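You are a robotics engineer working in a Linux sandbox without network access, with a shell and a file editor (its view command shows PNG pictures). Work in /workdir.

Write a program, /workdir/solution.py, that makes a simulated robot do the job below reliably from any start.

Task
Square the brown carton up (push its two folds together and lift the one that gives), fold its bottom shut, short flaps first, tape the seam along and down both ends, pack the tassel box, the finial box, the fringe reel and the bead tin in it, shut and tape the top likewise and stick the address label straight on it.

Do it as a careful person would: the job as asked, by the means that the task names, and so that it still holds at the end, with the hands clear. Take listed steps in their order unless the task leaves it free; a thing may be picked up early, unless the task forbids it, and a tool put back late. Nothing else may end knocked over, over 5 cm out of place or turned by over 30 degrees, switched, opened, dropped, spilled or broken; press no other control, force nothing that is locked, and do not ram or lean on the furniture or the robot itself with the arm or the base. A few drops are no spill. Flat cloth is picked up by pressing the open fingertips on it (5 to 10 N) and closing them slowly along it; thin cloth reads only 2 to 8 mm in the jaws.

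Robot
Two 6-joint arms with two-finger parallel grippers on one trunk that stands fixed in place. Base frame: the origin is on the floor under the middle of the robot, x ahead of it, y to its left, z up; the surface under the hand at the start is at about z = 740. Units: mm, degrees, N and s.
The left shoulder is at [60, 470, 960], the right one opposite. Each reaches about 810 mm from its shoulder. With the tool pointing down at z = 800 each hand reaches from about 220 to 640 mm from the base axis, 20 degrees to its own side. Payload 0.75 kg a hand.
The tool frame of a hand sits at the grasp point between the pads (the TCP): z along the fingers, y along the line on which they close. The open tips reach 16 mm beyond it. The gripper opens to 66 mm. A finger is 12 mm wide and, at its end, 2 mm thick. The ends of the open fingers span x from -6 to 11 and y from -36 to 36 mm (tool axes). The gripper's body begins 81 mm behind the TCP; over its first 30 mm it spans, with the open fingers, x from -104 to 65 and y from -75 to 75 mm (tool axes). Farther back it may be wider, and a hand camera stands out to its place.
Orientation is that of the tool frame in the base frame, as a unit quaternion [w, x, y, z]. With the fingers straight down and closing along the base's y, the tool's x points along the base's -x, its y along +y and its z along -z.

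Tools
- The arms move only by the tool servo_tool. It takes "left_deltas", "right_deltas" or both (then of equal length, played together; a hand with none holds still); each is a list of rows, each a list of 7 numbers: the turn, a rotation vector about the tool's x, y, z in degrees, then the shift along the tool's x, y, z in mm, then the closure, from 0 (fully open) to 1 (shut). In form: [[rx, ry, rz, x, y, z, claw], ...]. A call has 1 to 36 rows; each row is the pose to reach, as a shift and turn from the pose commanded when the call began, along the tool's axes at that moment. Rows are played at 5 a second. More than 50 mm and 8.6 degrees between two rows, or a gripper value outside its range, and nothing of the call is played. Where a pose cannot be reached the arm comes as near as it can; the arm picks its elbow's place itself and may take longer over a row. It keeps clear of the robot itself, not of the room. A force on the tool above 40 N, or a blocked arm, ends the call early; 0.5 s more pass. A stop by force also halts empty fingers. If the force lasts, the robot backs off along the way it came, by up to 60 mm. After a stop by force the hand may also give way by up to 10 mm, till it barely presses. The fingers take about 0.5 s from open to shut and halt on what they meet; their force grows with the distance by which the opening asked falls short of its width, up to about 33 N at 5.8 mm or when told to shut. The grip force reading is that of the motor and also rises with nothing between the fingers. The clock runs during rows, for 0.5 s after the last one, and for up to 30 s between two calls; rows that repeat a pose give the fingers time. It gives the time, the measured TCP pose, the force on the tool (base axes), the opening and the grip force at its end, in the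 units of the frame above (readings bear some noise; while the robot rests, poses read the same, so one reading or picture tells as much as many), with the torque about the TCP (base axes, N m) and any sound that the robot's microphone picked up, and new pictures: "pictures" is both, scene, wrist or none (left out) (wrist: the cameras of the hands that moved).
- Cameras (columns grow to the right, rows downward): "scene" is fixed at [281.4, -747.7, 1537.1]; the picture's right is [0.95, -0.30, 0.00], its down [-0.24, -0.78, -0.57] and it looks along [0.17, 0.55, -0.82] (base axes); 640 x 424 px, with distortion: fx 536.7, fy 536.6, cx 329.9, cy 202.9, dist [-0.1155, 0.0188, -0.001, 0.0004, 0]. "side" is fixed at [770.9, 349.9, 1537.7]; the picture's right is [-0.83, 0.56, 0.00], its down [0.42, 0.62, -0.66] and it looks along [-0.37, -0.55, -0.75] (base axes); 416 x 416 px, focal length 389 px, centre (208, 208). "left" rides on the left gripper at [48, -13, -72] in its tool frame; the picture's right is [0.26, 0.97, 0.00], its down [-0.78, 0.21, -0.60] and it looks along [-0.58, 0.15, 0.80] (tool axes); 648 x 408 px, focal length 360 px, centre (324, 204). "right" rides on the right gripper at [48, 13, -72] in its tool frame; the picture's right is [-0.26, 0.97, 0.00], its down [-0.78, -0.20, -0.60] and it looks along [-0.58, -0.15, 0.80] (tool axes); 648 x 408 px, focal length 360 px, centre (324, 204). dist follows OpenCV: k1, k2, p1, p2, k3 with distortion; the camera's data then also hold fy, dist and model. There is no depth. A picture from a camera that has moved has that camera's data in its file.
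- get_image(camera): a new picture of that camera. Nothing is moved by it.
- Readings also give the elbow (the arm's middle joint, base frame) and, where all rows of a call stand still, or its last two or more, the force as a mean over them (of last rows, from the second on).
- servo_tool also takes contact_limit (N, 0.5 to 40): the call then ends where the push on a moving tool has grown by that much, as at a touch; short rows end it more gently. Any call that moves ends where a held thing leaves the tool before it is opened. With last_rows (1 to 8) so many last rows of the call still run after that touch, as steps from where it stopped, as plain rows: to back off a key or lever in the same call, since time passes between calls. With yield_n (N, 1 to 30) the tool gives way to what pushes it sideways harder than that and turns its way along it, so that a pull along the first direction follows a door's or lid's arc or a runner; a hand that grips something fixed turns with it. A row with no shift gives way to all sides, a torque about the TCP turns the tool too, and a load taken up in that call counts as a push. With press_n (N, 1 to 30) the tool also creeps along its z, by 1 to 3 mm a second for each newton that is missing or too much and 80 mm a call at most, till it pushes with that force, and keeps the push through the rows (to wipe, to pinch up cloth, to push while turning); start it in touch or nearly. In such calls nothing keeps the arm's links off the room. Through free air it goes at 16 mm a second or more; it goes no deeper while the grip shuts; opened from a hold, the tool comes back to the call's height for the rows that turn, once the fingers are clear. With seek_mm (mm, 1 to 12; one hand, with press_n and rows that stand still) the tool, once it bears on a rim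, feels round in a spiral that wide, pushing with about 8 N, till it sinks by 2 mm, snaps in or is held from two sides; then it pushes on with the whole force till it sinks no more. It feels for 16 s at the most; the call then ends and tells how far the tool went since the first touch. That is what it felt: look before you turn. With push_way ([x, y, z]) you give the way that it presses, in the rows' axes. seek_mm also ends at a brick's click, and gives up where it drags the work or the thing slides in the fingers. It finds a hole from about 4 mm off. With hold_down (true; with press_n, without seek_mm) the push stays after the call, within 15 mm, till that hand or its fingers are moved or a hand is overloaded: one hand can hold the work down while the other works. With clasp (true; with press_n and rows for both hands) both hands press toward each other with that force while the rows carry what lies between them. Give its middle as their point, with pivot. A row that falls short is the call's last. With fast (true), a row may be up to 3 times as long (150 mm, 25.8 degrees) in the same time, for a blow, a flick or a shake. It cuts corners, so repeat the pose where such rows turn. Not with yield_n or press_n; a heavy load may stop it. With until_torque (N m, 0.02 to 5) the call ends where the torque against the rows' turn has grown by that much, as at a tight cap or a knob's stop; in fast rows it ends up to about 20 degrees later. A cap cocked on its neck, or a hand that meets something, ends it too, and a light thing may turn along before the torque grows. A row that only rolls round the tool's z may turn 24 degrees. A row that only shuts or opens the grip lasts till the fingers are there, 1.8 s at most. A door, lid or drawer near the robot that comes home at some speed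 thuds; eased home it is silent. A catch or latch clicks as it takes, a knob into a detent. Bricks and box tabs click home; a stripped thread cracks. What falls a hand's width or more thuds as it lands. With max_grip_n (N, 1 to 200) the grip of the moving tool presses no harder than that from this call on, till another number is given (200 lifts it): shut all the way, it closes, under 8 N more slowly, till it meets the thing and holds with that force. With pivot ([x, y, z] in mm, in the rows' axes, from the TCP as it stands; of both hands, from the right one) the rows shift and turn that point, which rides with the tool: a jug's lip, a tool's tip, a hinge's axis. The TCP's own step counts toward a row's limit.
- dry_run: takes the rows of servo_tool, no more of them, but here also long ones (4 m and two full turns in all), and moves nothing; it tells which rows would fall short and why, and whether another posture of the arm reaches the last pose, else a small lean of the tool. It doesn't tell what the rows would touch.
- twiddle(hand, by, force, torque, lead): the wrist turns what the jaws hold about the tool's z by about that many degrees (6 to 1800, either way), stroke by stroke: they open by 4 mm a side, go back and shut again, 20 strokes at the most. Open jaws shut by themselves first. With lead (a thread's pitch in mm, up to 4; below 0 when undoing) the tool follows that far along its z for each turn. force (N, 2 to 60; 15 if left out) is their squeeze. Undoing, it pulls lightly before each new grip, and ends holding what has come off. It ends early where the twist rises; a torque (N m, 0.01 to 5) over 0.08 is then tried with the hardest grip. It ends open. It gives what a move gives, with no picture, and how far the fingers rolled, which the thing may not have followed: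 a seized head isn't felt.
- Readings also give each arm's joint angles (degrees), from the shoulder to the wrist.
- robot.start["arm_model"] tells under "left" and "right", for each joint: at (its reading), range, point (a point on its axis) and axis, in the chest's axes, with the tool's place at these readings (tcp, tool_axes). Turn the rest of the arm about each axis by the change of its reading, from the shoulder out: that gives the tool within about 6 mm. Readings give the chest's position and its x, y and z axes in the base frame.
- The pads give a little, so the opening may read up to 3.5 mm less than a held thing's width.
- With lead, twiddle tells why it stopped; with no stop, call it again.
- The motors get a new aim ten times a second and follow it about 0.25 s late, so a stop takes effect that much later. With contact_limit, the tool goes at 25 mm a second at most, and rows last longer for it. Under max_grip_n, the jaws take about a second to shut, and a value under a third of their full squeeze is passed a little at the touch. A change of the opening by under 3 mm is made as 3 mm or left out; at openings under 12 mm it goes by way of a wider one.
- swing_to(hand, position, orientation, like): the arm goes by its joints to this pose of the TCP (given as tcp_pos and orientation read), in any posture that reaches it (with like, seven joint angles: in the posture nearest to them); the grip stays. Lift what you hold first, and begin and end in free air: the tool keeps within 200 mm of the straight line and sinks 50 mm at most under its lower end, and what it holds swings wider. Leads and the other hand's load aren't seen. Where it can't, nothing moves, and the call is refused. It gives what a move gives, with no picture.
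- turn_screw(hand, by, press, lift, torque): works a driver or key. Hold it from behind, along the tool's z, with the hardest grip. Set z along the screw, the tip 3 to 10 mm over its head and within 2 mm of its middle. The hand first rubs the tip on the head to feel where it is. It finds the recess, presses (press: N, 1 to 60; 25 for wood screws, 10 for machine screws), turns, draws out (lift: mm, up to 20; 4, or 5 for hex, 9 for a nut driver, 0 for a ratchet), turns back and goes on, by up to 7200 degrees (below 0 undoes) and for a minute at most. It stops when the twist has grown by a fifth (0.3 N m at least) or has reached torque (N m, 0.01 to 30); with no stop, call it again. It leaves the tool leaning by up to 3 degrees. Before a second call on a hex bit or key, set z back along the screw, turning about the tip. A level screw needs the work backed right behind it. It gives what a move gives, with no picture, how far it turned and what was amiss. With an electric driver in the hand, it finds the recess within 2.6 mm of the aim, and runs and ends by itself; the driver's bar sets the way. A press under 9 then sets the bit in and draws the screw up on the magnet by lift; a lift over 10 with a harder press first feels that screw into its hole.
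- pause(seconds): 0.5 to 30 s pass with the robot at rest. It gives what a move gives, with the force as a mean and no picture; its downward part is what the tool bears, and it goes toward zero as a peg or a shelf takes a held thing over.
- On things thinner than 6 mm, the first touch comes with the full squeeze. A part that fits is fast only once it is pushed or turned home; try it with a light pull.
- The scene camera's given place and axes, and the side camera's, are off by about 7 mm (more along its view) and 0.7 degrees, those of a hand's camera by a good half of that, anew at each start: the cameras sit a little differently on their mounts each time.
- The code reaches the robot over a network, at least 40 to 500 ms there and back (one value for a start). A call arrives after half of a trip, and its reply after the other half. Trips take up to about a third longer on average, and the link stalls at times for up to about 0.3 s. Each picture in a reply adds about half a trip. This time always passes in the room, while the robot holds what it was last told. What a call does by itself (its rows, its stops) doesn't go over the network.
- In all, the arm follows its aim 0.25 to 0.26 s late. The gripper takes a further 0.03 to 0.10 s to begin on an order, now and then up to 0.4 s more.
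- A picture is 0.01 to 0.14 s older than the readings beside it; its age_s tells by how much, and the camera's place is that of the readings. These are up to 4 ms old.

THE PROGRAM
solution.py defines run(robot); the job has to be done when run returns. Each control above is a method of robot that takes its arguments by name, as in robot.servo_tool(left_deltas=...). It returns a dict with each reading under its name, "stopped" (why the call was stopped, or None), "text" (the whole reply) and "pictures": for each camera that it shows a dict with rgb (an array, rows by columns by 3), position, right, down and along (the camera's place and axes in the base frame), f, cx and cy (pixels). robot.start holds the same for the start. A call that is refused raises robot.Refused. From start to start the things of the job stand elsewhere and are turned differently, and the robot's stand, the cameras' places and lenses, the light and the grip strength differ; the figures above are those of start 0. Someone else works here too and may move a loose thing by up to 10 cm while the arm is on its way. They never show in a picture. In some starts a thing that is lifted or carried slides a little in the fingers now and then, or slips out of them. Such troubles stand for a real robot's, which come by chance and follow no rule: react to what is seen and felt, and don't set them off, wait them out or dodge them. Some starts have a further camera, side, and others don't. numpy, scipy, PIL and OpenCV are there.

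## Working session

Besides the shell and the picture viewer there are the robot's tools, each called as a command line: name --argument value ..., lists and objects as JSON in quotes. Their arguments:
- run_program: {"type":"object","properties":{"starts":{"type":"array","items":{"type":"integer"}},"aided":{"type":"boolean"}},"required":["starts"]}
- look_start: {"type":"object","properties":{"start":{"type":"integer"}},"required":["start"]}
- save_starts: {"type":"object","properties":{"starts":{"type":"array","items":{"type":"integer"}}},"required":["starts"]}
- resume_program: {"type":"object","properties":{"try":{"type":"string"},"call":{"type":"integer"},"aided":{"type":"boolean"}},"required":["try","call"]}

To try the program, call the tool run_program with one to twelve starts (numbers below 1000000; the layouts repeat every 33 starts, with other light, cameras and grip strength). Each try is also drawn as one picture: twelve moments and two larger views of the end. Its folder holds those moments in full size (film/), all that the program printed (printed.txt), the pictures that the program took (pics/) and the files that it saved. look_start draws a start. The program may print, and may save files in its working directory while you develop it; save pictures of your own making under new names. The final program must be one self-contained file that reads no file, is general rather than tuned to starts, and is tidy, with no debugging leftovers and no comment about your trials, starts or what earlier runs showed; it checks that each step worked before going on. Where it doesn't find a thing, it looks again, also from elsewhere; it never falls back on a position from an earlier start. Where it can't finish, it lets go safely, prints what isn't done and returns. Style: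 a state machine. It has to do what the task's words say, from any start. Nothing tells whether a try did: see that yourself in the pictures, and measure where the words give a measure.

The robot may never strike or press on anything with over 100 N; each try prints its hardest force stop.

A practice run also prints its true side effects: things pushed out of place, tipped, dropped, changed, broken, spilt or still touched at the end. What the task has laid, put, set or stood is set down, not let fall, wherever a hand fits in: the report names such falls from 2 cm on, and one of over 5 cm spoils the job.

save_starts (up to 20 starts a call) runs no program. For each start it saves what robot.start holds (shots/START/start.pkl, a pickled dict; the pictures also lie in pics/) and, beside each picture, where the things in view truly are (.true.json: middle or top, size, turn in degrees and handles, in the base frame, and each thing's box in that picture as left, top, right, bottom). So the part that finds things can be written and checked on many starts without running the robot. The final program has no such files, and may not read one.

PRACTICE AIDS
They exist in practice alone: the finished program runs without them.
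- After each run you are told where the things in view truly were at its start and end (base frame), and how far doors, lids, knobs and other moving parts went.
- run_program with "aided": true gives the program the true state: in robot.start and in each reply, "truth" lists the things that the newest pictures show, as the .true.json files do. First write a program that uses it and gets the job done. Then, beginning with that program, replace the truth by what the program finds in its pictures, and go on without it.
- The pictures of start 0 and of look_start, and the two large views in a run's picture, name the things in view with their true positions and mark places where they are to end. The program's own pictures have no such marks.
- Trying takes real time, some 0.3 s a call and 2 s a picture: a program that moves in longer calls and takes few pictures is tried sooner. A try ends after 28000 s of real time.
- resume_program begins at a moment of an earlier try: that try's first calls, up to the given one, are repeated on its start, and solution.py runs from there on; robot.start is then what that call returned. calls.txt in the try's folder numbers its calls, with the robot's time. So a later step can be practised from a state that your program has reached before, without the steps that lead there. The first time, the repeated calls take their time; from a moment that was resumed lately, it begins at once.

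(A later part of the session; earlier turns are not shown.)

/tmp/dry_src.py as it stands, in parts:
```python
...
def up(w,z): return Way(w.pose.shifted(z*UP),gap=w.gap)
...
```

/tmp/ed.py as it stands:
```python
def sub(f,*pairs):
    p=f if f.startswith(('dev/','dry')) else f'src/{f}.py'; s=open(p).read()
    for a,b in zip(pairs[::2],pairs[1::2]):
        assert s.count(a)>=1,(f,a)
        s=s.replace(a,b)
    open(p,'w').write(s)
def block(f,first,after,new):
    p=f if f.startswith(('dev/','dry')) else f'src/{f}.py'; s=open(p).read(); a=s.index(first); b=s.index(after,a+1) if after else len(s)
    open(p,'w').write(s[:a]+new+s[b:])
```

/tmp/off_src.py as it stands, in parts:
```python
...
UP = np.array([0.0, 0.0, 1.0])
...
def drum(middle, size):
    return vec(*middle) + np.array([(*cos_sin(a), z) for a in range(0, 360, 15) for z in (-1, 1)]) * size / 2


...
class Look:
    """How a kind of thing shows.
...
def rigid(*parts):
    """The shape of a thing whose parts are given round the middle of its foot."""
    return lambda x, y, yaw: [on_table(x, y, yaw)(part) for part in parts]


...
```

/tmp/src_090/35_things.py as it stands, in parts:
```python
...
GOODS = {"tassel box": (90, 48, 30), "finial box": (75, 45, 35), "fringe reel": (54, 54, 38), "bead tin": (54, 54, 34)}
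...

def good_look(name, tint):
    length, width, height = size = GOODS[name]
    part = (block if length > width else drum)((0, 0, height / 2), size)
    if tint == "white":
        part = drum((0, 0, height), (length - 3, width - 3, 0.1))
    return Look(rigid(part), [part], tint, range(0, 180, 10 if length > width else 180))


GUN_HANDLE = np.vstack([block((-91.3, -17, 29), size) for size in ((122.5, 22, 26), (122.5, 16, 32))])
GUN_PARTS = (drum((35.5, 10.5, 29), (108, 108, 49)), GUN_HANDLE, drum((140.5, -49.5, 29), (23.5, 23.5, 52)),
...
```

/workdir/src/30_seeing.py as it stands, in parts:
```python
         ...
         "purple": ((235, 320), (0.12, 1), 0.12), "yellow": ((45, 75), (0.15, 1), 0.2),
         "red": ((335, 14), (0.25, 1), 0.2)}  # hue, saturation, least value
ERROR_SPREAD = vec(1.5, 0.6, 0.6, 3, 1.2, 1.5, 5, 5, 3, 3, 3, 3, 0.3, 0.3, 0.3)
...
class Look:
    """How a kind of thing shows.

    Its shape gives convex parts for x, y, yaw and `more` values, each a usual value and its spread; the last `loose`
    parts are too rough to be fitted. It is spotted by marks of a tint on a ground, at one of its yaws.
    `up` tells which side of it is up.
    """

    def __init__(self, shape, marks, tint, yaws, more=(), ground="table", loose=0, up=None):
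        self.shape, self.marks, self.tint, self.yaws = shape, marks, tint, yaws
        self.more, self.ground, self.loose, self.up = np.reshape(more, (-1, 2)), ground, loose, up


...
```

```bash
cd /workdir && cat src/20_arms.py
```

```text
# ---------------------------------------------------------------- arms

UPPER_ARM = vec(60, 0, 300)
FOREARM = 300.0
HAND_LENGTH = 199.7
TIP = 16.0
OPENING = 66.0
JOINT_LOW = vec(-175, -104, 11.3, -175, -105, -175)
JOINT_HIGH = vec(175, 70, 178, 175, 126, 175)
STRAIGHT = 10.0  # degrees of wrist bend, under which its two rolls cannot be told apart
GIVE = vec(0.67, 0.162, 0.165, 0.9, 0.62, 2.6)  # degrees that a joint yields to one N m
DRAG = vec(0.22, 0.55, 0.40, 0.11, 0.07, 0.27)  # degrees that it trails by its friction
HAND_BALLS = np.array([(0, 0, -180, 42), (0, 0, -140, 42), (-45, 0, -108, 36), (-78, 0, -108, 36), (44, 0, -84, 34),
                       *((0, y, -96, 26) for y in (-58, -20, 20, 58))])  # x, y, z, radius
FINGER_BALLS = np.array([(0, 1, 10, 7), (0, 4, -10, 10), (0, 7, -35, 15), (0, 10, -62, 19)])
MARGIN = 30.0  # kept from everything on the way through free air


class Way:
    """A waypoint of one hand; what is left out stays, except the push, which ends."""

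    def __init__(self, pose=None, gap=None, push=(0, 0, 0)):
        self.pose, self.gap, self.push = pose, gap, vec(*push)


def tip_at(point, axes):
    """The TCP pose that has the fingertips at a point."""
    return Pose(vec(*point) - TIP * axes[:, 2], axes)


def finely(poses):
    """A path of poses, in steps short enough to follow the wrist by."""
    steps = poses[:1]
    for start, end in zip(poses, poses[1:]):
        count = int(np.max(np.divide(start.apart(end), (40, 8)))) + 1
        steps += [start.blend(end, (i + 1) / count) for i in range(count)]
    return steps


class Arm:
    """One arm: its kinematics, the errors of its readings and what it was last told."""

    def __init__(self, name):
        self.name = name
        self.side = 1 if name == "right" else -1
        self.shoulder = vec(60, -470 * self.side, 960)
        self.errors = np.zeros(15)  # joint zeros, base shift, camera shift, camera turn
        self.greys = []  # the colours that the fingers have had in the camera's pictures
        self.read = self.sent = self.goal = None
        self.astray = False  # the servo has fallen short, so that `sent` is not quite what it holds to
        self.gap = self.gap_goal = OPENING
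        self.force = np.zeros(3)
        self.push = np.zeros(3)
        self.trail = np.zeros(6)
        self.empty()

    def empty(self):
        self.held = 0.0  # the width of what the fingers hold
        self.load = (0.0, np.zeros(3))  # weight in N and its place in the tool's axes
        self.point = vec(0, 0, TIP)  # where the hand, or what it holds, pushes
        self.carried = np.zeros((0, 4))  # balls round what it holds

    def chain(self, q):
        """Joint axes, points on them and the TCP pose of the ideal arm."""
        s = self.side
        base = rot_z(s * q[0])
        elbow = self.shoulder + base @ rot_y(q[1]) @ UPPER_ARM
        fore = base @ rot_y(q[1] + q[2])
        wrist = elbow + FOREARM * fore[:, 2]
        rolled = fore @ rot_z(s * q[3])
        tool = rolled @ rot_y(q[4]) @ rot_z(s * q[5])
        axes = np.array([s * UP, base[:, 1], base[:, 1], s * fore[:, 2], rolled[:, 1], s * tool[:, 2]])
        points = np.array([self.shoulder, self.shoulder, elbow, wrist, wrist, wrist])
        return axes, points, Pose(wrist + HAND_LENGTH * tool[:, 2], tool)

    def forward(self, q):
        return self.chain(q)[2]

    def inverse(self, pose, near=None):
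        """Joint angles of the ideal arm; beyond its reach, those of the stretched arm."""
        s = self.side
        w = pose.p - HAND_LENGTH * pose.R[:, 2] - self.shoulder
        upper = np.linalg.norm(UPPER_ARM)
        kink = np.degrees(np.arctan2(UPPER_ARM[0], UPPER_ARM[2]))
        c = (w @ w - upper ** 2 - FOREARM ** 2) / (2 * upper * FOREARM)
        bend = np.arccos(np.clip(c, -1, 1))
        lift = np.arctan2(np.hypot(w[0], w[1]), w[2])
        lift -= np.arctan2(FOREARM * np.sin(bend), upper + FOREARM * np.cos(bend))
        yaw, q2, q3 = azimuth(w), np.degrees(lift) - kink, np.degrees(bend) + kink
        m = (rot_z(yaw) @ rot_y(q2 + q3)).T @ pose.R
        q4, q6 = azimuth(m[:, 2]), azimuth((-m[2, 0], m[2, 1]))
        q5 = np.degrees(np.arccos(np.clip(m[2, 2], -1, 1)))
        both = [vec(s * yaw, q2, q3, s * q4, q5, s * q6),
                vec(s * yaw, q2, q3, s * wrap(q4 + 180), -q5, s * wrap(q6 + 180))]
        if near is None:
            return min(both, key=lambda q: abs(q[3]))
        for q in both:
            q[[3, 5]] = near[[3, 5]] + wrap(q[[3, 5]] - near[[3, 5]])
        return min(both, key=lambda q: np.abs(q - near).sum())

    def true_pose(self, q, errors=None):
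        errors = self.errors if errors is None else errors
        return self.forward(q + errors[:6]).shifted(errors[6:9])

    def joints_for(self, pose, near=None):
        """The joint readings at which the tool truly has this pose."""
        zeros = self.errors[:6]
        return self.inverse(pose.shifted(-self.errors[6:9]), None if near is None else near + zeros) - zeros

    def room(self, q):
        """Degrees left to the nearest joint limit; not over 0 if the arm is stretched out."""
        return min((q + self.errors[:6] - JOINT_LOW).min(), (q - JOINT_LOW).min(), (JOINT_HIGH - q).min())

    def postures(self, poses):
        """For each way of holding the wrist, the joint angles along a path of poses."""
        plain = self.joints_for(poses[0])
        flipped = plain * vec(1, 1, 1, 1, -1, 1) + vec(0, 0, 0, 180, 0, 180)
        flipped[[3, 5]] = wrap(flipped[[3, 5]])
        tracks = []
        for q in (plain, flipped):
            track = []
            for pose in poses:
                q = self.joints_for(pose, q)
                track.append(q)
            tracks.append(np.array(track))
        return tracks

    def track_room(self, track):
        """Degrees left to the limits along a track; a wrist that rolls fast counts as a limit."""
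        jerk = np.abs(np.diff(track[:, 3], prepend=track[0, 3])).max()
        return min(min(self.room(q) for q in track), 60 - jerk)

    def best_track(self, poses):
        """The roomier posture; of two with room enough, the nearer. With a load the wrist is seldom flipped."""
        def worth(track):
            flips = track[0, 4] * self.goal[4] < 0
            flipping = flips * (14 if self.held else 1)
            return min(self.track_room(track), 20) - np.abs(track[0] - self.goal).max() / 100 - flipping

        return max(self.postures(poses), key=worth)

    def hover(self, q, height):
        """Joint angles that have the fingertips higher up, with the wrist held as it is."""
        def miss(bends):
            tip = self.true_pose(np.r_[q[0], bends, q[3:]])((0, 0, TIP)) - target
            return [tip[2], tip @ heading(self.side * q[0]) / 2, (bends[1] - q[2]) / 10]

        if height <= 0:
            return q
        target = self.true_pose(q)((0, 0, TIP)) + height * UP
        return np.r_[q[0], least_squares(miss, q[1:3], bounds=((-100, min(25, q[2] - 1)), (90, 180))).x, q[3:]]

    def balls(self, q):
        """Middles and radii of balls that cover the forearm, the hand and what it holds."""
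        _, points, tool = self.chain(q + self.errors[:6])
        finger = FINGER_BALLS + vec(0, self.gap_goal / 2, 0, 0)
        hand = np.vstack([HAND_BALLS, finger, finger * vec(1, -1, 1, 1), self.carried])
        middles = np.vstack([np.linspace(points[2], points[3], 7), tool(hand[:, :3])]) + self.errors[6:9]
        return middles, np.r_[np.full(7, 38), hand[:, 3]]

    @property
    def pose(self):
        return self.true_pose(self.read)

    @property
    def aimed(self):
        return self.true_pose(self.goal)

    @property
    def busy(self):
        return self.held > 0 or self.push.any()

    @property
    def lag(self):
        """How far the point at which the hand pushes lies from where it was sent."""
        return self.pose(self.point) - self.aimed(self.point)

    def command_for(self, q, trail, push):
        """The pose to ask for, so that the soft joints come to q and press with the push."""
        axes, points, tool = self.chain(q)
        shoulder, elbow, wrist = points[1:4]
        loads = [(1, -7.85 * UP, shoulder + 0.65 * (elbow - shoulder)),
                 (2, -3.14 * UP, elbow + 0.35 * (wrist - elbow)),
                 (3, -3.92 * UP, elbow + 0.85 * (wrist - elbow)),
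                 (4, -1.08 * UP, wrist + 45 * tool.R[:, 2]),
                 (5, -5.40 * UP, wrist + tool.R @ vec(-12, 0, 105)),
                 (5, -self.load[0] * UP, tool(self.load[1])),
                 (5, -push, tool(self.point))]
        torque = np.zeros(6)
        for last, force, place in loads:
            torque[:last + 1] += np.sum(np.cross(place - points, force) * axes, axis=1)[:last + 1] / 1000
        return self.forward(q - GIVE * torque + DRAG * trail)


class Robot:
    """Moves the hands along true poses in the base frame."""

    def __init__(self, link):
        self.link = link
        self.heard = []
        self.arms = {name: Arm(name) for name in HANDS}
        self.left, self.right = self.arms["left"], self.arms["right"]
        self.things = {"table": Solid(Pose(TABLE * UP), block((500, 0, -100), (4000, 4000, 200))),
                       "platform": Solid(Pose(TABLE * UP), block((0, 0, 43), (372, 1400, 100))),
                       "leaflet": Solid(Pose((610, -230, TABLE), rot_y(38)), block((100, 0, 150), (200, 500, 300)))}
        self.note(link.start)
        for arm in self.arms.values():
            arm.goal = arm.read

    def other(self, arm):
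        return self.right if arm is self.left else self.left

    def note(self, reply):
        for name, arm in self.arms.items():
            if name + "_tcp_pos" in reply:
                arm.read = np.delete(vec(*reply[name + "_joint angles"]), 2)
                arm.gap, arm.force = reply[name + "_finger_gap"], vec(*reply[name + "_ft_force"])
        for line in reply["text"].splitlines():
            if line.startswith("heard"):
                self.heard += re.findall(r"\w+", line)[1:]
        return reply

    def sounds(self):
        """What has been heard since the last asking."""
        heard, self.heard = self.heard, []
        return heard

    def swing(self, arm, q):
        """Goes by the joints through free air; also settles what the commanded pose is."""
        pose = arm.command_for(q, np.zeros(6), np.zeros(3))
        try:
            reply = self.link.swing_to(hand=arm.name, position=pose.p.tolist(), orientation=to_quaternion(pose.R),
                                       like=np.insert(q, 2, 0).tolist())
        except self.link.Refused as why:
            raise NoSwing(f"the {arm.name} arm cannot swing: {why}")
        self.note(reply)
        arm.sent, arm.goal, arm.trail, arm.push, arm.astray = pose, q, np.zeros(6), np.zeros(3), False
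        if reply["stopped"]:
            self.halted()
            raise Trouble(reply["stopped"])

    def halted(self):
        """A stop leaves both hands commanded to stay where they are."""
        for arm in self.arms.values():
            arm.goal, arm.trail, arm.push = arm.read, np.zeros(6), np.zeros(3)
            arm.sent = arm.command_for(arm.read, arm.trail, arm.push)

    def plan(self, legs, speed, spin):
        """Rows of (joints, gap, push) for each hand that the legs name."""
        arms = [arm for arm in self.arms.values() if any(arm.name in leg for leg in legs)]
        now = {arm.name: (arm.goal, arm.gap_goal, arm.push) for arm in arms}
        rows = []
        for leg in legs:
            count, ends = leg.get("rows", 1), {}
            for arm in arms:
                q, gap, push = now[arm.name]
                way = leg.get(arm.name, Way(push=push))
                start = arm.true_pose(q)
                target = start if way.pose is None else way.pose
                by_joints = not isinstance(target, Pose)
                if by_joints:
                    track = [arm.true_pose(q + t * (target - q)) for t in np.linspace(0, 1, 9)]
                    shift, angle = 8 * np.max([a.apart(b) for a, b in zip(track, track[1:])], axis=0)
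                else:
                    shift, angle = start.apart(target)
                count = max(count, 5 * shift / leg.get("speed", speed), 5 * angle / leg.get("spin", spin))
                ends[arm.name] = (start, target, by_joints, gap if way.gap is None else way.gap, way.push)
            count = int(np.ceil(count - 1e-6))
            begin = dict(now)
            for t in np.arange(1, count + 1) / count:
                for arm in arms:
                    start, target, by_joints, gap, push = ends[arm.name]
                    q0, gap0, push0 = begin[arm.name]
                    if by_joints:
                        q = q0 + t * (target - q0)
                    else:
                        q = arm.joints_for(start.blend(target, t, arm.point), now[arm.name][0])
                    if (q < JOINT_LOW - 4).any() or (q > JOINT_HIGH + 2).any():
                        raise Trouble(f"the {arm.name} arm cannot reach {np.round(arm.true_pose(q).p)}")
                    now[arm.name] = (q, gap0 + t * (gap - gap0), push0 + t * (push - push0))
                rows.append(dict(now))
        return arms, rows

    def commands(self, arms, rows):
        """The poses and gaps to ask for, in steps that one row of the servo can take."""
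        steps, before = [], {arm.name: (arm.sent, arm.gap_goal) for arm in arms}
        for row in rows:
            after = {}
            for arm in arms:
                q, gap, push = row[arm.name]
                arm.trail = np.clip(arm.trail + (q - arm.goal) / (0.5 * DRAG), -1, 1)
                arm.goal, arm.gap_goal, arm.push = q, gap, push
                after[arm.name] = (arm.command_for(q, arm.trail, push), gap)
            shift, angle = np.max([before[name][0].apart(after[name][0]) for name in after], axis=0)
            count = int(max(shift / 48, angle / 8.3)) + 1
            steps += [{name: (before[name][0].blend(pose, (i + 1) / count), gap) for name, (pose, gap) in after.items()}
                      for i in range(count)]
            before = after
        return steps

    def move(self, *legs, speed=200.0, spin=37.0, **options):
        """Plays legs of the form {hand: Way}; a Way holds a pose or joint angles."""
        arms, rows = self.plan(legs, speed, spin)
        steps = self.commands(arms, rows)
        for first in range(0, len(steps), 36):
            deltas = {}
            for arm in arms:
                origin = arm.sent.inverse()
                deltas[arm.name + "_deltas"] = lines = []
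                for arm.sent, gap in (step[arm.name] for step in steps[first:first + 36]):
                    delta = origin @ arm.sent
                    lines.append([*rotvec_of(delta.R).tolist(), *delta.p.tolist(),
                                  float(np.clip(1 - gap / OPENING, 0, 1))])
            try:
                reply = self.note(self.link.servo_tool(**deltas, **options))
            except self.link.Refused as why:
                self.halted()
                raise Trouble(f"a move is refused: {why}")
            if reply["stopped"]:
                self.halted()
                for arm in arms:
                    arm.gap_goal = OPENING * (1 - deltas[arm.name + "_deltas"][-1][-1])
            for arm in arms:
                arm.astray |= f"{arm.name} hand out of reach" in reply["text"]
                if arm.gap < arm.held - 13:
                    arm.empty()
                    raise Slip(f"the {arm.name} hand has lost what it held")
            if reply["stopped"]:
                raise Trouble(reply["stopped"])

    def clearance(self, arm, q, other_q=None, leave_out=()):
        """The least gap from an arm to the things in the room and to the other arm, if its joints are given."""
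        middles, radii = arm.balls(q)
        gaps = [solid.distance(middles) for name, solid in self.things.items() if name not in leave_out]
        if other_q is not None:
            theirs, their_radii = self.other(arm).balls(other_q)
            gaps.append((np.linalg.norm(middles[:, None] - theirs, axis=2) - their_radii).min(1))
        return (np.min(gaps, axis=0) - radii).min()

    def shortfall(self, routes):
        """By how much routes that are played together come too near to anything, except about their ends."""
        tracks = {name: np.vstack([np.linspace(a, b, 8 + 24 * (i == 2))
                                   for i, (a, b) in enumerate(zip(route, route[1:]))])
                  for name, route in routes.items()}
        worst = 0.0
        for name, track in tracks.items():
            arm, other = self.arms[name], HANDS[name == "left"]
            others = tracks.get(other, [self.arms[other].goal] * len(track))
            gaps = vec(*(self.clearance(arm, q, other_q) for q, other_q in zip(track, others)))
            places = np.array([arm.forward(q).p for q in track])
            needed = [np.interp(np.linalg.norm(places - places[end], axis=1), (130, 230),
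                                (min(gaps[end] - 5, MARGIN), MARGIN)) for end in (0, -1)]
            worst = max(worst, (np.minimum(*needed) - gaps).max())
        return worst

    def route(self, arm, end):
        """Joint angles on a way up, across and down that is no higher than need be."""
        routes = []
        for level in (TABLE, 830, *range(900, 1400, 80)):
            rise, fall = (level - arm.true_pose(q)((0, 0, TIP))[2] for q in (arm.goal, end))
            route = [arm.goal, arm.hover(arm.goal, rise / 2), arm.hover(arm.goal, rise),
                     arm.hover(end, fall), arm.hover(end, fall / 2), end]
            routes.append((self.shortfall({arm.name: route}), route))
            if routes[-1][0] == 0:
                break
        return min(routes, key=lambda pair: pair[0])[1]

    def travel(self, **paths):
        """Takes each hand through free air to the start of its path, in a posture that suits the whole path."""
        self.reach({name: Way(self.arms[name].best_track(finely([way.pose for way in path]))[0], path[0].gap)
                    for name, path in paths.items()})

    def flip_aside(self, arm, bend):
        """Passes the straight wrist far from everything and with no other joint moving."""
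        before, after = (vec(15, -10, 125, 0, np.copysign(STRAIGHT + 2, side), 0) for side in (arm.goal[4], bend))
        self.reach({arm.name: Way(before)}, detour=False)
        self.swing(arm, after)

    def reach(self, leg, detour=True):
        """Goes to joint angles; the servo cannot pass a straight wrist, so that bit is swung."""
        routes = {name: self.route(self.arms[name], way.pose) for name, way in leg.items()}
        if len(routes) > 1 and self.shortfall(routes) > 5:
            for name in sorted(routes, key=lambda name: self.shortfall({name: routes[name]})):
                self.reach({name: leg[name]}, detour)
            return
        if self.shortfall(routes) > MARGIN - 5:
            raise Trouble(f"no free way for the {' and '.join(routes)} hand")
        legs = [{name: Way(route[i], leg[name].gap if i > 2 else None) for name, route in routes.items()
                 if i == 5 or (route[i] != route[i - 1]).any()} for i in range(1, 6)]
        before, beyond = {}, {}
        for name, (_, _, start, end, _, _) in routes.items():
            if start[4] * end[4] < 0 or min(abs(start[4]), abs(end[4])) < STRAIGHT - 1:
                span = end[4] - start[4] or 1e-3
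                first, last = np.clip(sorted((bend - start[4]) / span for bend in (-STRAIGHT, STRAIGHT)), 0, 1)
                beyond[name] = start + last * (end - start)
                before[name] = Way(start + first * (end - start), leg[name].gap)
        if beyond:
            self.move(*filter(None, legs[:2]), {**legs[2], **before})
            for name, q in beyond.items():
                try:
                    self.swing(self.arms[name], q)
                except NoSwing:
                    if not detour:
                        raise
                    self.flip_aside(self.arms[name], q[4])
                    self.reach(leg, detour=False)
                    return
            legs = legs[2:]
        self.move(*filter(None, legs))
        for arm in (self.arms[name] for name in leg if self.arms[name].astray):
            self.swing(arm, arm.goal)

    def go(self, arm, *ways, **options):
        self.move(*({arm.name: way if isinstance(way, Way) else Way(way)} for way in ways), **options)

    def set_gap(self, arm, gap, rows=3, **options):
        self.move({arm.name: Way(gap=gap, push=arm.push)}, {"rows": rows}, **options)
```

```bash
cd /workdir && grep get_image runs/089_start148/calls.txt | sed -n 8,24p; cat dev/off.py; cat dev/ck.py; sed -n 1,200p src/9*.py | head -150
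```

```text
14 16.4 s get_image
16 23.9 s get_image
17 24.1 s get_image
19 28.5 s get_image
20 28.7 s get_image
22 33.3 s get_image
23 33.6 s get_image
26 58.0 s get_image
36 75.6 s get_image
46 93.3 s get_image
48 96.7 s get_image
50 99.2 s get_image
52 101.5 s get_image
54 103.9 s get_image
56 106.2 s get_image
58 108.2 s get_image
60 113.5 s get_image
# offline: loads the sources
import glob,pickle,json,sys,time
_src=''.join(open(f).read()+'\n' for f in sorted(glob.glob('/workdir/src/[1-8]*.py')))
open('/tmp/off_src.py','w').write(_src); exec(compile(_src,'/tmp/off_src.py','exec'))
np.set_printoptions(precision=1,suppress=True,linewidth=220)
def overlay(shot,sightings,scale=1):
    im=np.ascontiguousarray((shot.rgb[:,:,::-1]*255).astype(np.uint8)); im[~shot.free]//=2
    im=cv2.resize(im,None,fx=scale,fy=scale,interpolation=cv2.INTER_CUBIC)
    for s in sightings:
        if s.shot is not shot or not len(s.found): continue
        P=shot.project(s.points(np.vstack(s.thing.parts())))
        for p,q,m in zip(P,s.found,s.misses()):
            a,b=[tuple(np.round(((x+.5)*scale-.5)*4).astype(int).tolist()) for x in(p,q)]
            cv2.line(im,a,b,(0,0,255),1,shift=2); cv2.circle(im,a,4,(0,255,0) if abs(m)<2 else (0,0,255),-1,shift=2)
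    return im
def sheet(ims,cols,out='/workdir/v/a.png',scale=1):
    ims=[cv2.resize(i,None,fx=scale,fy=scale,interpolation=cv2.INTER_AREA) for i in ims]
    while len(ims)%cols: ims.append(ims[0]*0)
    cv2.imwrite(out,np.vstack([np.hstack(ims[i:i+cols]) for i in range(0,len(ims),cols)]))
NOBALLS=(np.zeros((0,3)),np.zeros(0))
def survey(s,run=54):
    out,T=pickle.load(open(f'/workdir/runs/{run:03d}_start{s}/survey.pkl','rb')); arms={h:Arm(h) for h in HANDS}; shots=[]
    for h,q,p,oq,_ in out:
        a=arms[h]; a.read=q; o=arms[HANDS[h=='left']]; shots.append(Shot(a,p,o.balls(oq)))
    return arms,shots,T
STARTS=(18,1,4,6,7,9,20,21)
def calibrated(s):
    arms,shots,T=survey(s); E,V=pickle.load(open('/tmp/cal54.pkl','rb'))[s]
    for h in HANDS: arms[h].errors=E[h].copy()
    return arms,shots,T,V
TN={'label':'address label','carton':'brown carton','tape gun':'red tape gun',**{g:g for g in GOODS}}
def report(th,T):
    o=[]
    for n,t in th.items():
        if TN[n] not in T: continue
        u=T[TN[n]]; dy=wrap(t.values[2]-u['yaw']-{'carton':180,'label':90}.get(n,0),180 if 'box' in n else 360) if t.spread[2]>1 else 0
        o.append(f'{n[:4]} {t.values[0]-u["centre"][0]:.0f} {t.values[1]-u["centre"][1]:.0f} {dy:.1f}')
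    return ' | '.join(o)
from PIL import Image
def look_of(k): return LOOKS[k[1]] if k[0]=='LOOKS' else globals()[k[0]](*k[1:])
def records(run):
    out=[]
    with open(f'/workdir/runs/{run}/moves.pkl','rb') as f:
        while True:
            try: out.append(pickle.load(f))
            except EOFError: return out
def load_run(run):
    "shots by call number, and the 'see' records"
    R=records(run); shots={}
    J={tuple(json.load(open(f))['position']):f for f in sorted(glob.glob(f'/workdir/runs/{run}/pics/*.json')) if f.endswith(('left.json','right.json')) and 'true' not in f}
    K=np.array(list(J)); F=list(J.values())
    class Lazy(dict):
        def __missing__(s,n):
            _,_,h,q,e,p,balls,T=next(r for r in R if r[0]=='shot' and r[1]==n)
            a=Arm(h); a.read=q; a.errors=e.copy(); f=F[np.argmin(np.abs(K-p['position']).sum(1))]
            sh=Shot(a,dict(p,rgb=np.array(Image.open(f[:-4]+'png').convert('RGB'))),balls); sh.truth=T; s.greys.setdefault(h,[]).extend(a.greys); a.greys=s.greys[h]; sh.file=f[:-4]+'png'; s[n]=sh; return sh
    L=Lazy(); L.greys={}; [L[r[1]] for r in [r for r in R if r[0]=='shot'][:14]]
    return L,[r for r in R if r[0]=='see']
def others_of(see):
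    o=[]
    for k,v in see[6].values():
        t=Thing(look_of(k),*v[:3]); t.values=v.copy(); o.append(t)
    return o
def wire(im,shot,parts,c=(0,255,255)):
    for part in parts:
        cv2.polylines(im,[cv2.convexHull(np.round(shot.project(part)).astype(np.int32))],True,c,1)
    return im
# loads sources + dev wrapper; load_ck(run,n) -> job,name,n,truth,when
import glob,os,sys
os.chdir('/tmp')
exec(''.join(open(f).read()+'\n' for f in sorted(glob.glob('/workdir/src/[1-8]*.py'))+['/workdir/dev/dev.py']))
os.chdir('/workdir'); print=builtins.print; SPY=None
def load_ck(run,n): return Unpk(open(f'/workdir/runs/{run}/ck{n}.pkl','rb')).load()
def cks(run): return [(int(l.split()[0]),l.split()[2]) for l in open(f'/workdir/runs/{run}/ck.txt')]sed: can't read src/9*.py: No such file or directory
```

```bash
cd /workdir && python3 pic.py 089_start148 36 46 48 50 && cat dev/dev.py && cat mk.sh final.sh && cat src/38_survey.py
```

```text
# ---------------------------------------------------------------- dev wrapper (not part of the final program)
import pickle, glob, sys, traceback, builtins, time as _time
np.set_printoptions(precision=1,suppress=True,linewidth=200)
LOG=open('log.txt','a',buffering=1); REC=open('moves.pkl','ab',buffering=0)
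def print(*a): builtins.print(f'[{SPY.n}]',*a,file=LOG)
TN={'label':'address label','carton':'brown carton','tape gun':'red tape gun',**{g:g for g in GOODS}}
STACK=[]; CFG=dict(fallback=False,stop=None,peek=True,calls=650,real=6000); T0=_time.time()
class Spy:
    def __init__(s,r): s.r=r; s.start=r.start; s.Refused=r.Refused; s.n=s.moved=0; s.t=0; s.truth={}; s.when={}; s.see(r.start)
    def see(s,r):
        s.t=r.get('time',s.t)
        if r.get('pictures'):
            T={t['name']:t for t in r.get('truth',[])}; I=T.get('brown carton inside')
            if I and 'brown carton' not in T:
                x,y,z=I['top']; h=heading(I['yaw']+90)
                for z0,k,zf,tilt in ((828.5,45,742,0),(748,86.75,792,90),(921,-86.75,876,90)):
                    if abs(z-z0)<2.6: T['brown carton']=dict(centre=[x+k*h[0],y+k*h[1],zf],yaw=I['yaw'],tilt=tilt)
            for n,t in T.items(): s.truth[n]=t; s.when[n]=s.n
    def __getattr__(s,k):
        def f(**kw):
            s.n+=1
            if s.n>CFG['calls'] or _time.time()-T0>CFG['real']: print('LIMIT'); raise Stop
            try: r=getattr(s.r,k)(**kw)
            except s.Refused as e: print('   REFUSED',k,str(e)[:200]); raise
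            s.see(r); s.last=r
            if k!='get_image': s.moved=s.n
            ex=[l for l in r['text'].split('\n') if not l.startswith(('time','left_','right_','chest','right joints','left joints','stops so far','taken'))]
            if ex: print('   !',STACK[-1:],[e[:150] for e in ex])
            return r
        return f
    def fresh(s): return {n:t for n,t in s.truth.items() if s.when.get(n,1e9)>=s.moved}
def keyed(fn):
    f=globals()[fn]
    def g(*a):
        l=f(*a); l.key=(fn,*a); return l
    globals()[fn]=g
keyed('lying_look'); keyed('sheet_look'); keyed('standing_look')
for _n,_l in LOOKS.items(): _l.key=('LOOKS',_n)
def look_of(k): return LOOKS[k[1]] if k[0]=='LOOKS' else globals()[k[0]](*k[1:])
class Pk(pickle.Pickler):
    def persistent_id(s,o):
        if isinstance(o,Look): return ('look',o.key)
        if isinstance(o,Spy): return ('spy',)
        if isinstance(o,Shot): return ('none',)
        if isinstance(o,type) and globals().get(o.__name__) is o and o.__module__==Pose.__module__: return ('cls',o.__name__)
class Unpk(pickle.Unpickler):
    def persistent_load(s,k): return look_of(k[1]) if k[0]=='look' else SPY if k[0]=='spy' else None if k[0]=='none' else globals()[k[1]]
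def true_carton(T):
    "(kind, x, y, yaw, wall, upper flaps by name)"
    F=T.get('brown carton')
    if not F: return None
    now={''.join(w[0] for w in n[13:].replace(' flap','').split()):t['now'] for n,t in T.items() if 'now' in t and n.startswith('brown')}
    wall=now.get('lw',now.get('rw',90)); yaw=wrap(F['yaw']+180-90)+90
    if F['tilt']<20: return 'lying',*F['centre'][:2],yaw,wall,now
    if abs(F['tilt']-90)>15: return 'tilted',*F['centre'][:2],yaw,wall,now
    end='bottom' if F['centre'][2]>835 else 'top'; c,s=cos_sin(wall)
    p=on_table(*F['centre'][:2],yaw)((-c*85,(s*85+1.75)*(1 if end=='top' else -1),0))
    return end,*p[:2].round(1).tolist(),yaw,wall,now
def say_carton(T):
    c=true_carton(T)
    return '? '+str(T.get('brown carton left wall',{}).get('now')) if not c else f'{c[0]} {c[1]:.0f} {c[2]:.0f} {c[3]:.0f} z{T["brown carton"]["centre"][2]:.0f} t{T["brown carton"]["tilt"]} '+' '.join(f'{k}={v:.0f}' for k,v in sorted(c[5].items()) if k not in('bw','rw'))
def true_thing(name,T):
    if name=='carton':
        c=true_carton(T)
        if not c or c[0]=='tilted': return None
        if c[0]=='lying': t=Thing(lying_look(c[4],1),*c[1:4]); return t
        e=c[0][0]; f=[c[5].get(k+e,45) for k in 'flbr']; t=Thing(standing_look(c[0],(f[1]+f[3])/2,f[0],f[2]),*c[1:4]); return t
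    u=T.get(TN[name])
    return u and Thing(LOOKS[name],*u['centre'][:2],wrap(u['yaw']+90*(name=='label')) if len(LOOKS[name].yaws)>1 else 0)
def off_truth(name,thing,T):
    u=true_thing(name,T)
    if not u or not thing: return u,None
    d=thing.values[:3]-u.values[:3]-(T.get('gauge') or {}).get('d',0); d[2]=wrap(d[2],180 if 'box' in name else 360)
    return u,d
_snap=snap
def snap(robot,arm):
    shot=_snap(robot,arm); shot.n=SPY.n; o=robot.other(arm); p=dict(SPY.last['pictures'][arm.name]); p.pop('rgb')
    pickle.dump(('shot',SPY.n,arm.name,arm.read,arm.errors.copy(),p,o.balls(o.read),SPY.fresh()),REC); return shot
_see=Scene.see
def see(s,name,shots,looks=None):
    exp=s[name].values.copy() if name in s.things else None; t0=_time.process_time()
    pickle.dump(('see',SPY.n,name,[h.n for h in shots],[l.key for l in looks or [LOOKS[name]]],exp,{n:(t.look.key,t.values.copy()) for n,t in s.things.items() if n!=name}),REC)
    ok=_see(s,name,shots,looks); T=SPY.fresh(); u,d=off_truth(name,s[name] if ok else None,T)
    print(f'   see {name}',s[name].values if ok else 'NOT FOUND','off',d,f'cpu{_time.process_time()-t0:.1f}',say_carton(T) if name=='carton' else '')
    if u and (d is None or np.abs(d).max()>9 or len(u.values)!=len(s[name].values)):
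        print('   VISION FAIL',name,u.values)
        if CFG['fallback']: s.note(name,u); return True
    return ok
Scene.see=see
_calibrate=calibrate
def calibrate(shots,arms):
    t0=_time.process_time(); seen=_calibrate(shots,arms)
    print(f'   calibrated cpu{_time.process_time()-t0:.0f}',{n:off_truth(n,t,SPY.truth)[1] for n,t in seen.items()}); pickle.dump({**{TN[n]:dict(centre=list(t.values[:2]),yaw=t.values[2]-{'carton':180,'label':90}.get(n,0)) for n,t in seen.items()},**SPY.truth},open('truth0.pkl','wb'))
    if 'brown carton' in SPY.truth: SPY.truth['gauge']=dict(d=off_truth('carton',seen['carton'],SPY.truth)[1])
    return seen
_move=Robot.move
def move(s,*legs,**kw):
    n0=SPY.n
    try: return _move(s,*legs,**kw)
    finally: pickle.dump(('move',SPY.n,tuple(STACK),sys._getframe(1).f_lineno,{h:dict(tip=a.pose((0,0,TIP)),goal=a.goal,lag=a.pose(a.point)-a.aimed(a.point),turn=rotvec_of(a.pose.R@a.aimed.R.T),F=a.force,push=a.push,gap=a.gap,q=a.read) for h,a in s.arms.items()}),REC)
Robot.move=move
def peek(tag):
    if CFG['peek']:
        for c in ('scene','side'):
            if c in SPY.start.get('pictures',{}) or CFG.get('side'): SPY.get_image(camera=c)
        print(f'   after {tag}:',say_carton(SPY.fresh()))
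def traced(owner,fn,look=False):
    f=getattr(owner,fn) if owner else globals()[fn]
    def g(*a,**k):
        STACK.append(fn)
        try: return f(*a,**k)
        finally:
            STACK.pop()
            if look: peek(fn)
    setattr(owner,fn,g) if owner else globals().__setitem__(fn,g)
for _f in 'drag_carton start_folds square_carton turn_carton slide_carton fold_short_flaps fold_long_flaps tape_seam stow take_label stick_label'.split(): traced(None,_f,True)
def with_shot(fn,opening):
    f=globals()[fn]
    def g(robot,*a):
        r=f(robot,*a)
        if CFG['peek']:
            if opening: robot.set_gap(robot.left,OPENING)
            snap(robot,robot.right); snap(robot,robot.left); print('   extra shot after',fn)
        return r
    globals()[fn]=g
for _f in 'take_gun feel_handle return_gun hover_over_gun look_from hold_down'.split(): traced(None,_f)
for _f in 'hover pick put slide'.split(): traced(Hold,_f)
class Stop(Exception): pass
def told(fn):
    f=globals()[fn]
    def g(*a):
        r=f(*a); print('   ',fn,r); return r
    globals()[fn]=g
told('is_shut'); told('tape_share'); told('fold_short_flaps'); told('tape_seam'); told('feel_handle'); told('show_label')
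def stated(name):
    f=getattr(Job,name)
    def g(s):
        print(f'== {name} {s.end} t={SPY.t:.0f}')
        if CFG['stop'] in ((name,s.end),name): raise Stop
        Pk(open(f'ck{SPY.n}.pkl','wb')).dump((s,name,SPY.n,SPY.truth,SPY.when)); builtins.print(SPY.n,SPY.t,name,file=open('ck.txt','a'))
        return f(s)
    g.__name__=name; setattr(Job,name,g)
_names=[n for n in Job.__dict__]
for _n in _names[_names.index('survey'):]:
    if callable(getattr(Job,_n)) and not _n.startswith('_'): stated(_n)
def run(robot):
    global SPY
    SPY=Spy(robot)
    try:
        if robot.start.get('time',1)>0.5:
            C=[]
            for l in open('/workdir/dev/resume.txt'):
                r,n=l.split(); C+=[(abs(float(x.split()[1])-SPY.t),r,n) for x in open(f'/workdir/runs/{r}/ck.txt') if x.split()[0]==n]
            _,r,n=min(C); CFG['side']=bool(glob.glob(f'/workdir/runs/{r}/pics/*side.png'))
            job,name,SPY.n,SPY.truth,SPY.when=Unpk(open(f'/workdir/runs/{r}/ck{n}.pkl','rb')).load(); print('resumed',r,n); [a.__dict__.setdefault('greys',[]) for a in job.robot.arms.values()]
            for k,v in Job(type('L',(),{'start':pickle.load(open('/workdir/shots/0/start.pkl','rb'))})).__dict__.items(): job.__dict__.setdefault(k,v)
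            if 'experiment' in globals(): return experiment(job)
            if CFG.get('relook'): job.doubts=job.doubts or [job.scene['carton'].look]
            job.survey=getattr(job,CFG.get('state',name))
        else: job=Job(SPY)
        job.run()
        print(f'END t={SPY.t:.0f}',say_carton(SPY.truth))
    except Stop: print('STOPPED')
    except Exception: print('CRASH',traceback.format_exc()[-900:])
#!/bin/bash
# mk.sh ['python line' | file].. : solution.py = sources + dev wrapper + extras
cd /workdir; (for f in src/[1-8]*.py dev/dev.py; do cat $f; echo; echo; done; for x in "$@"; do if [ -f "$x" ]; then cat "$x"; else echo "$x"; fi; done) > solution.py; python3 -m py_compile solution.py
#!/bin/bash
# final.sh : solution.py = the sources alone
cd /workdir; python3 - <<'P'
import glob
open('solution.py','w').write('\n\n\n'.join(open(f).read().strip('\n') for f in sorted(glob.glob('src/[1-8]*.py')))+'\n')
P
python3 -m py_compile solution.py
# ---------------------------------------------------------------- looking round

SURVEY = (  # for the left and the right camera: its place, the spot on the table that it looks at, its roll
    (((280, 230, 1300), (390, 0), 120), ((450, -510, 1300), (430, -400), -120)),
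    (((280, 240, 1260), (370, 180), 90), ((330, -250, 1300), (510, -170), -120)),
    (((400, 20, 1010), (490, -110), 90), ((500, -380, 1180), (390, -110), -120)),
    (((490, 160, 1020), (410, -10), 120), ((390, -370, 1040), (490, -310), -150)),
    (((250, 320, 1000), (470, -100), -150), ((490, -200, 1010), (440, -120), 30)),
    (((350, 50, 1050), (450, 90), -120), ((270, -620, 1010), (400, -180), -120)),
    (((440, 340, 990), (450, -120), 150), ((250, -140, 990), (450, -230), 60)))
LOOKOUTS = {"left": ((330, 290), (540, 230), (340, 60), (540, 20), (400, -130)),
            "right": ((540, -640), (420, -520), (520, -330), (400, -130))}  # spots that are searched from above


def snap(robot, arm):
    other = robot.other(arm)
    return Shot(arm, robot.link.get_image(camera=arm.name)["pictures"][arm.name], other.balls(other.read))


def look_from(robot, **poses):
    robot.travel(**{name: [Way(pose, OPENING)] for name, pose in poses.items()})
    return [snap(robot, robot.arms[name]) for name in poses]


def stand_by(robot, arm):
    """Takes a hand out of the other one's way, unless it is high up on its own side."""
    _, y, z = arm.aimed.p
    if -arm.side * y < 280 or z < 950:
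        robot.travel(**{arm.name: [Way(tip_at((340, -380 * arm.side, 1000), aim(20 * arm.side, 15)), OPENING)]})


def look_round(robot):
    """Pictures from many postures, taken well over whatever stands on the table."""
    robot.things["unseen"] = Solid(Pose(TABLE * UP), block((500, 0, 40), (800, 1800, 90)))
    shots = []
    for pair in SURVEY:
        shots += look_from(robot, **{name: view(robot.arms[name], eye, (*target, TABLE), roll)
                                     for name, (eye, target, roll) in zip(HANDS, pair)})
    del robot.things["unseen"]
    return shots


def best_view(robot, arm, eye, target):
    """Of the hand's poses with the camera at the eye, the one that suits the arm."""
    def worth(pose):
        q = arm.best_track([pose])[0]
        return min(arm.room(q), q[4] - 10, robot.clearance(arm, q) / 2, 20) - np.abs(q - arm.goal).max() / 30

    return max((view(arm, eye, target, roll) for roll in range(-180, 180, 30)), key=worth)


def overview(robot, arm, spot, height=480):
    """The hand's pose for a look down on a spot (x, y) of the table."""
    target = vec(*spot[:2], TABLE)
    back = (arm.shoulder - target) * (1, 1, 0)
    return best_view(robot, arm, target + unit(back) * max(np.linalg.norm(back) - 430, 60) + height * UP, target)


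def carton_view(robot, arm, middle, ahead=-40, aside=360, up=340):
    """The hand's pose for a look at the carton from its own side."""
    return best_view(robot, arm, middle + (ahead, -aside * arm.side, up), middle)


def fit_errors(shots, arms, rolls):
    """Fits the arms' errors from these ones of their forearms' rolls on; gives how well it went, and the carton."""
    for arm, roll in zip(arms, rolls):
        arm.errors[:] = 0
        arm.errors[3] = roll
    spotted = {name: spot(shots[:4], LOOKS[name], count=1)[0]
               for name in ("carton", "label", "tassel box", "fringe reel")}
    things = [thing for name, (score, thing) in spotted.items() if name == "carton" or score > 0.45]
    fit(shots[:4], things, (48, 32), arms)
    for count in range(4, len(shots) + 1, 2):
        fit(shots[:count], things, (24, 12), arms)
    return agreement(fit(shots, things[:1], (6,), arms, things))[1], things[0]


def calibrate(shots, arms):
    """Finds the errors of the arms' readings: those with which all pictures agree on where the things lie."""
    shares = {}
    for rolls in product((0, 7, -7), repeat=2):
        shares[rolls], carton = fit_errors(shots, arms, rolls)
        if shares[rolls] > 0.85:
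            break
    else:
        share, carton = fit_errors(shots, arms, max(shares, key=shares.get))
        if share < 0.6:
            raise Trouble("the pictures do not agree on a flat carton")
    seen = {"carton": carton}
    for name in [name for name in LOOKS if name not in seen]:
        thing = locate([shot for shot in shots if shot.camera().R[2, 2] < -0.75], [LOOKS[name]], list(seen.values()))
        if thing:
            seen[name] = thing
    fit(shots, list(seen.values()), (6, 4, 4), arms)
    return seen
```

View /workdir/v/m.png

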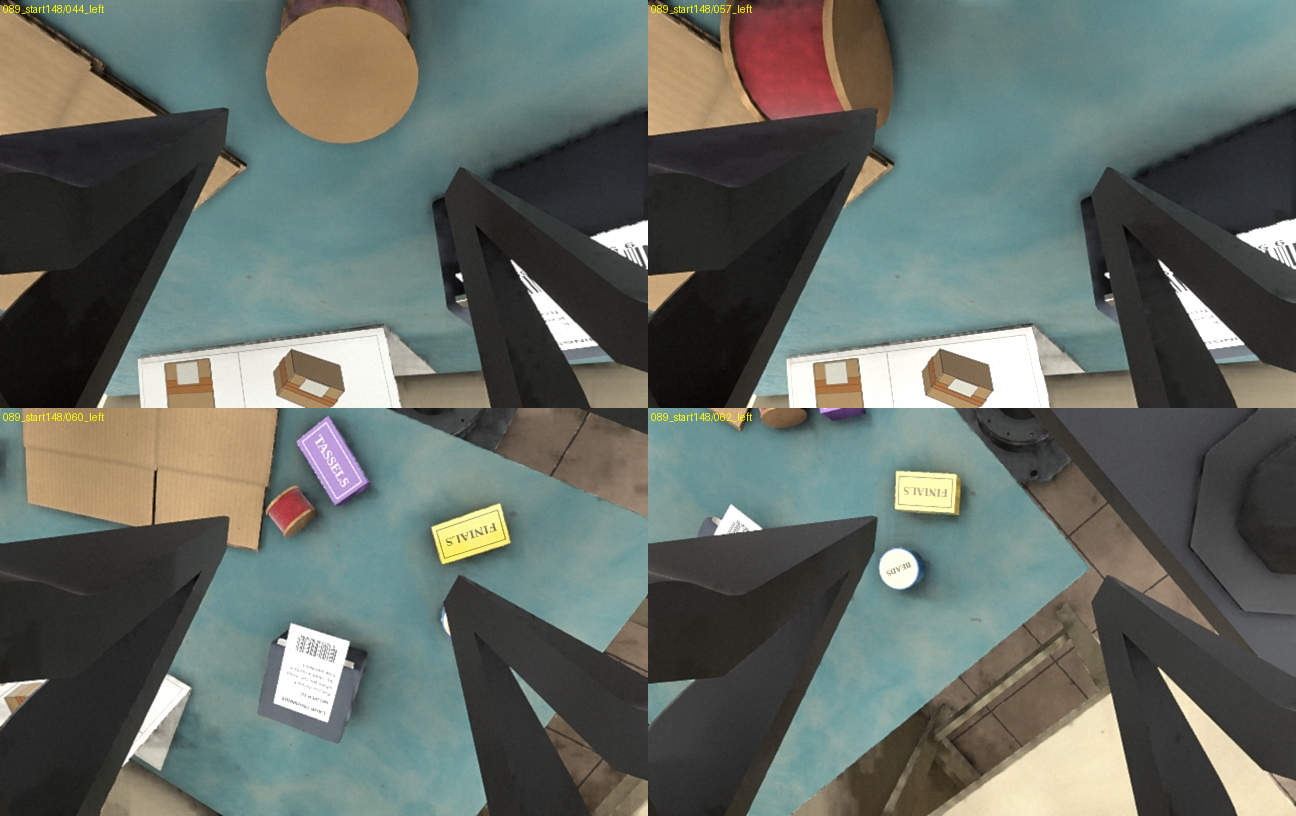

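```bash
cd /workdir && python3 - <<'P'
exec(open('dev/ed.py').read())
sub('30_seeing','''         "red": ((335, 14), (0.25, 1), 0.2)}''','''         "red": ((335, 14), (0.25, 1), 0.2), "blue": ((195, 235), (0.45, 1), 0.12)}''',
'''    `up` tells which side of it is up.
    """

    def __init__(self, shape, marks, tint, yaws, more=(), ground="table", loose=0, up=None):
        self.shape, self.marks, self.tint, self.yaws = shape, marks, tint, yaws
''','''    `up` tells which side of it is up.
    """

    def __init__(self, shape, marks, tint, yaws, more=(), ground="table", loose=0, up=None, size=None):
        self.shape, self.marks, self.tint, self.yaws, self.size = shape, marks, tint, yaws, size
''')
block('35_things','def good_look','GUN_HANDLE = ','''def good_look(name, tint, tipped=False):
    """If it is tipped, a box lies on its long side and a round good with its axis along x."""
    length, width, height = GOODS[name]
    box = length > width
    size = ((length, height, width) if box else (height, width, length)) if tipped else GOODS[name]
    part = (block if box else drum)((0, 0, 0), GOODS[name]) @ (rot_x if box else rot_y)(90 * tipped) + size[2] / 2 * UP
    if tint == "white":
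        part = drum((0, 0, height), (length - 3, width - 3, 0.1))
    return Look(rigid(part), [part], tint, range(0, 180, 180 if size[0] == size[1] else 10), size=size)


''')
s=open('src/35_things.py').read().rstrip('\n')
s+='''
TIPPED = {"tassel box": [good_look("tassel box", "purple", True)], "fringe reel": [good_look("fringe reel", "red", True)],
          "finial box": [good_look("finial box", "pale", True)],
          "bead tin": [good_look("bead tin", "blue", True), good_look("bead tin", "blue")]}  # the last: lid down
'''
open('src/35_things.py','w').write(s)
P
sed -n 45,90p src/35_things.py; grep -n '"blue"\|TINTS' src/*.py; cat dev/t17.py | head -30; cat dev/t16.py
```

```text
    c, s = cos_sin(wall)
    marks = [block((-c * WIDTH / 2, -bottom / 2, 5), (LENGTH + c * WIDTH, 268 - bottom, 10 + s * WIDTH))]
    return Look(shape, marks, "tan", range(45, 136, 3), [(wall, spread)], up="side")


def standing_look(end, short, far, near, wall=90):
    """The carton with that end up, and its short flaps and each long one there at about these angles."""
    def shape(x, y, yaw, wall, *flaps):
        return carton_parts(Pose((x, y, STANDING[end]), rot_z(yaw)), wall, flaps, [90 * (end == "top")] * 4)

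    marks = [block((0, 0, STANDING[end] - TABLE), (LENGTH, WIDTH, 1))]
    angles = [(wall, 6), (far, 6), (short, 4), (near, 6), (short, 4)]
    return Look(shape, marks, "tan", range(70, 161, 6), angles, up=end)


def sheet_look(height):
    """The label alone, level at a height."""
    sheet = LABEL_SHEET + (height - TABLE) * UP
    return Look(rigid(sheet), [sheet], "white", range(0, 180, 5), ground="not white")


def good_look(name, tint, tipped=False):
    """If it is tipped, a box lies on its long side and a round good with its axis along x."""
    length, width, height = GOODS[name]
    box = length > width
    size = ((length, height, width) if box else (height, width, length)) if tipped else GOODS[name]
    part = (block if box else drum)((0, 0, 0), GOODS[name]) @ (rot_x if box else rot_y)(90 * tipped) + size[2] / 2 * UP
    if tint == "white":
        part = drum((0, 0, height), (length - 3, width - 3, 0.1))
    return Look(rigid(part), [part], tint, range(0, 180, 180 if size[0] == size[1] else 10), size=size)


GUN_HANDLE = np.vstack([block((-91.3, -17, 29), size) for size in ((122.5, 22, 26), (122.5, 16, 32))])
GUN_PARTS = (drum((35.5, 10.5, 29), (108, 108, 49)), GUN_HANDLE, drum((140.5, -49.5, 29), (23.5, 23.5, 52)),
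             block((-10, -4, 2), (76, 62, 4)), block((102, -22, 27), (70, 56, 54)))
LABEL_SHEET = block((0, 0, 0), (*LABEL[:2], 0.1))
FEEDER_PARTS = (LABEL_SHEET + LABEL[2] * UP, block((26, 0, LABEL[2] / 2), (118, 120, LABEL[2] - 1)))
LOOKS = {"carton": lying_look(FLAT, 0.3),
         "label": Look(rigid(*FEEDER_PARTS), FEEDER_PARTS[:1], "white", range(-85, 91, 5), ground="not white", loose=1),
         "tape gun": Look(rigid(*GUN_PARTS), [drum((35.5, 10.5, 29), (72, 72, 50)), GUN_HANDLE],
                          "red", range(-90, 91, 5), loose=2),
         "tassel box": good_look("tassel box", "purple"), "fringe reel": good_look("fringe reel", "tan"),
         "finial box": good_look("finial box", "pale"), "bead tin": good_look("bead tin", "white")}
TIPPED = {"tassel box": [good_look("tassel box", "purple", True)], "fringe reel": [good_look("fringe reel", "red", True)],
          "finial box": [good_look("finial box", "pale", True)],
          "bead tin": [good_look("bead tin", "blue", True), good_look("bead tin", "blue")]}  # the last: lid down
src/30_seeing.py:7:TINTS = {"table": ((110, 205), (0.06, 0.52), 0.08), "tan": ((17, 47), (0.2, 0.6), 0.25),
src/30_seeing.py:9:         "red": ((335, 14), (0.25, 1), 0.2), "blue": ((195, 235), (0.45, 1), 0.12)}  # hue, saturation, least value
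src/30_seeing.py:83:        (low, high), (weakest, strongest), darkest = TINTS[tint]
src/35_things.py:90:          "bead tin": [good_look("bead tin", "blue", True), good_look("bead tin", "blue")]}  # the last: lid down
# t17.py globs : the best share of each recorded see from where the thing was expected
exec(open('/workdir/dev/off.py').read())
out=[]
for run in sorted(p.split('/')[-1] for g in sys.argv[2:] for p in glob.glob('/workdir/runs/'+g)):
    S,sees=load_run(run); C=[(int(l.split()[0]),l.split()[2]) for l in open(f'/workdir/runs/{run}/ck.txt')]
    for see in sees:
        if see[5] is None: continue
        shots=[S[n] for n in see[3]]; best=[]
        for k in see[4]:
            t=Thing(look_of(k),*see[5][:3]); near,share=agreement(fit(shots,[t],(30,15,8,4),others=others_of(see))); best.append((share*min(near/20,1),near,k,t.values))
        out.append((run,see[1],see[2],[c for n,c in C if n<see[1]][-1],len(shots),*max(best,key=lambda b:b[0])))
pickle.dump(out,open(sys.argv[1],'wb'))
# t16.py every globs : repeats the recorded sees offline with the current sources, against the log
exec(open('/workdir/dev/off.py').read())
import re as _re
every=int(sys.argv[1]); D=[]
for run in sorted(p.split('/')[-1] for g in sys.argv[2:] for p in glob.glob('/workdir/runs/'+g)):
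    S,sees=load_run(run); L=[l for l in open(f'/workdir/runs/{run}/log.txt') if _re.match(r'\[\d+\]    see ',l)]
    assert len(L)==len(sees)
    for see,l in list(zip(sees,L))[int(run[-1])%every::every]:
        t=locate([S[n] for n in see[3]],[look_of(k) for k in see[4]],others_of(see),None if see[5] is None else see[5][:3])
        m=_re.search(r'\[([^\]]*)\] off',l); old=m and vec(*map(float,m.group(1).split()))
        if (t is None)!=(m is None): print(run,see[1],see[2],'now',t and t.values,'was',old,flush=True); continue
        if t is None: continue
        d=t.values[:3]-old[:3]; d[2]=wrap(d[2],180); D.append(np.abs(d))
        if np.abs(d).max()>2.5 or len(old)!=len(t.values): print(run,see[1],see[2],t.values,'was',old,flush=True)
print(len(D),np.round(np.mean(D,0)*100),np.max(D,0))
```

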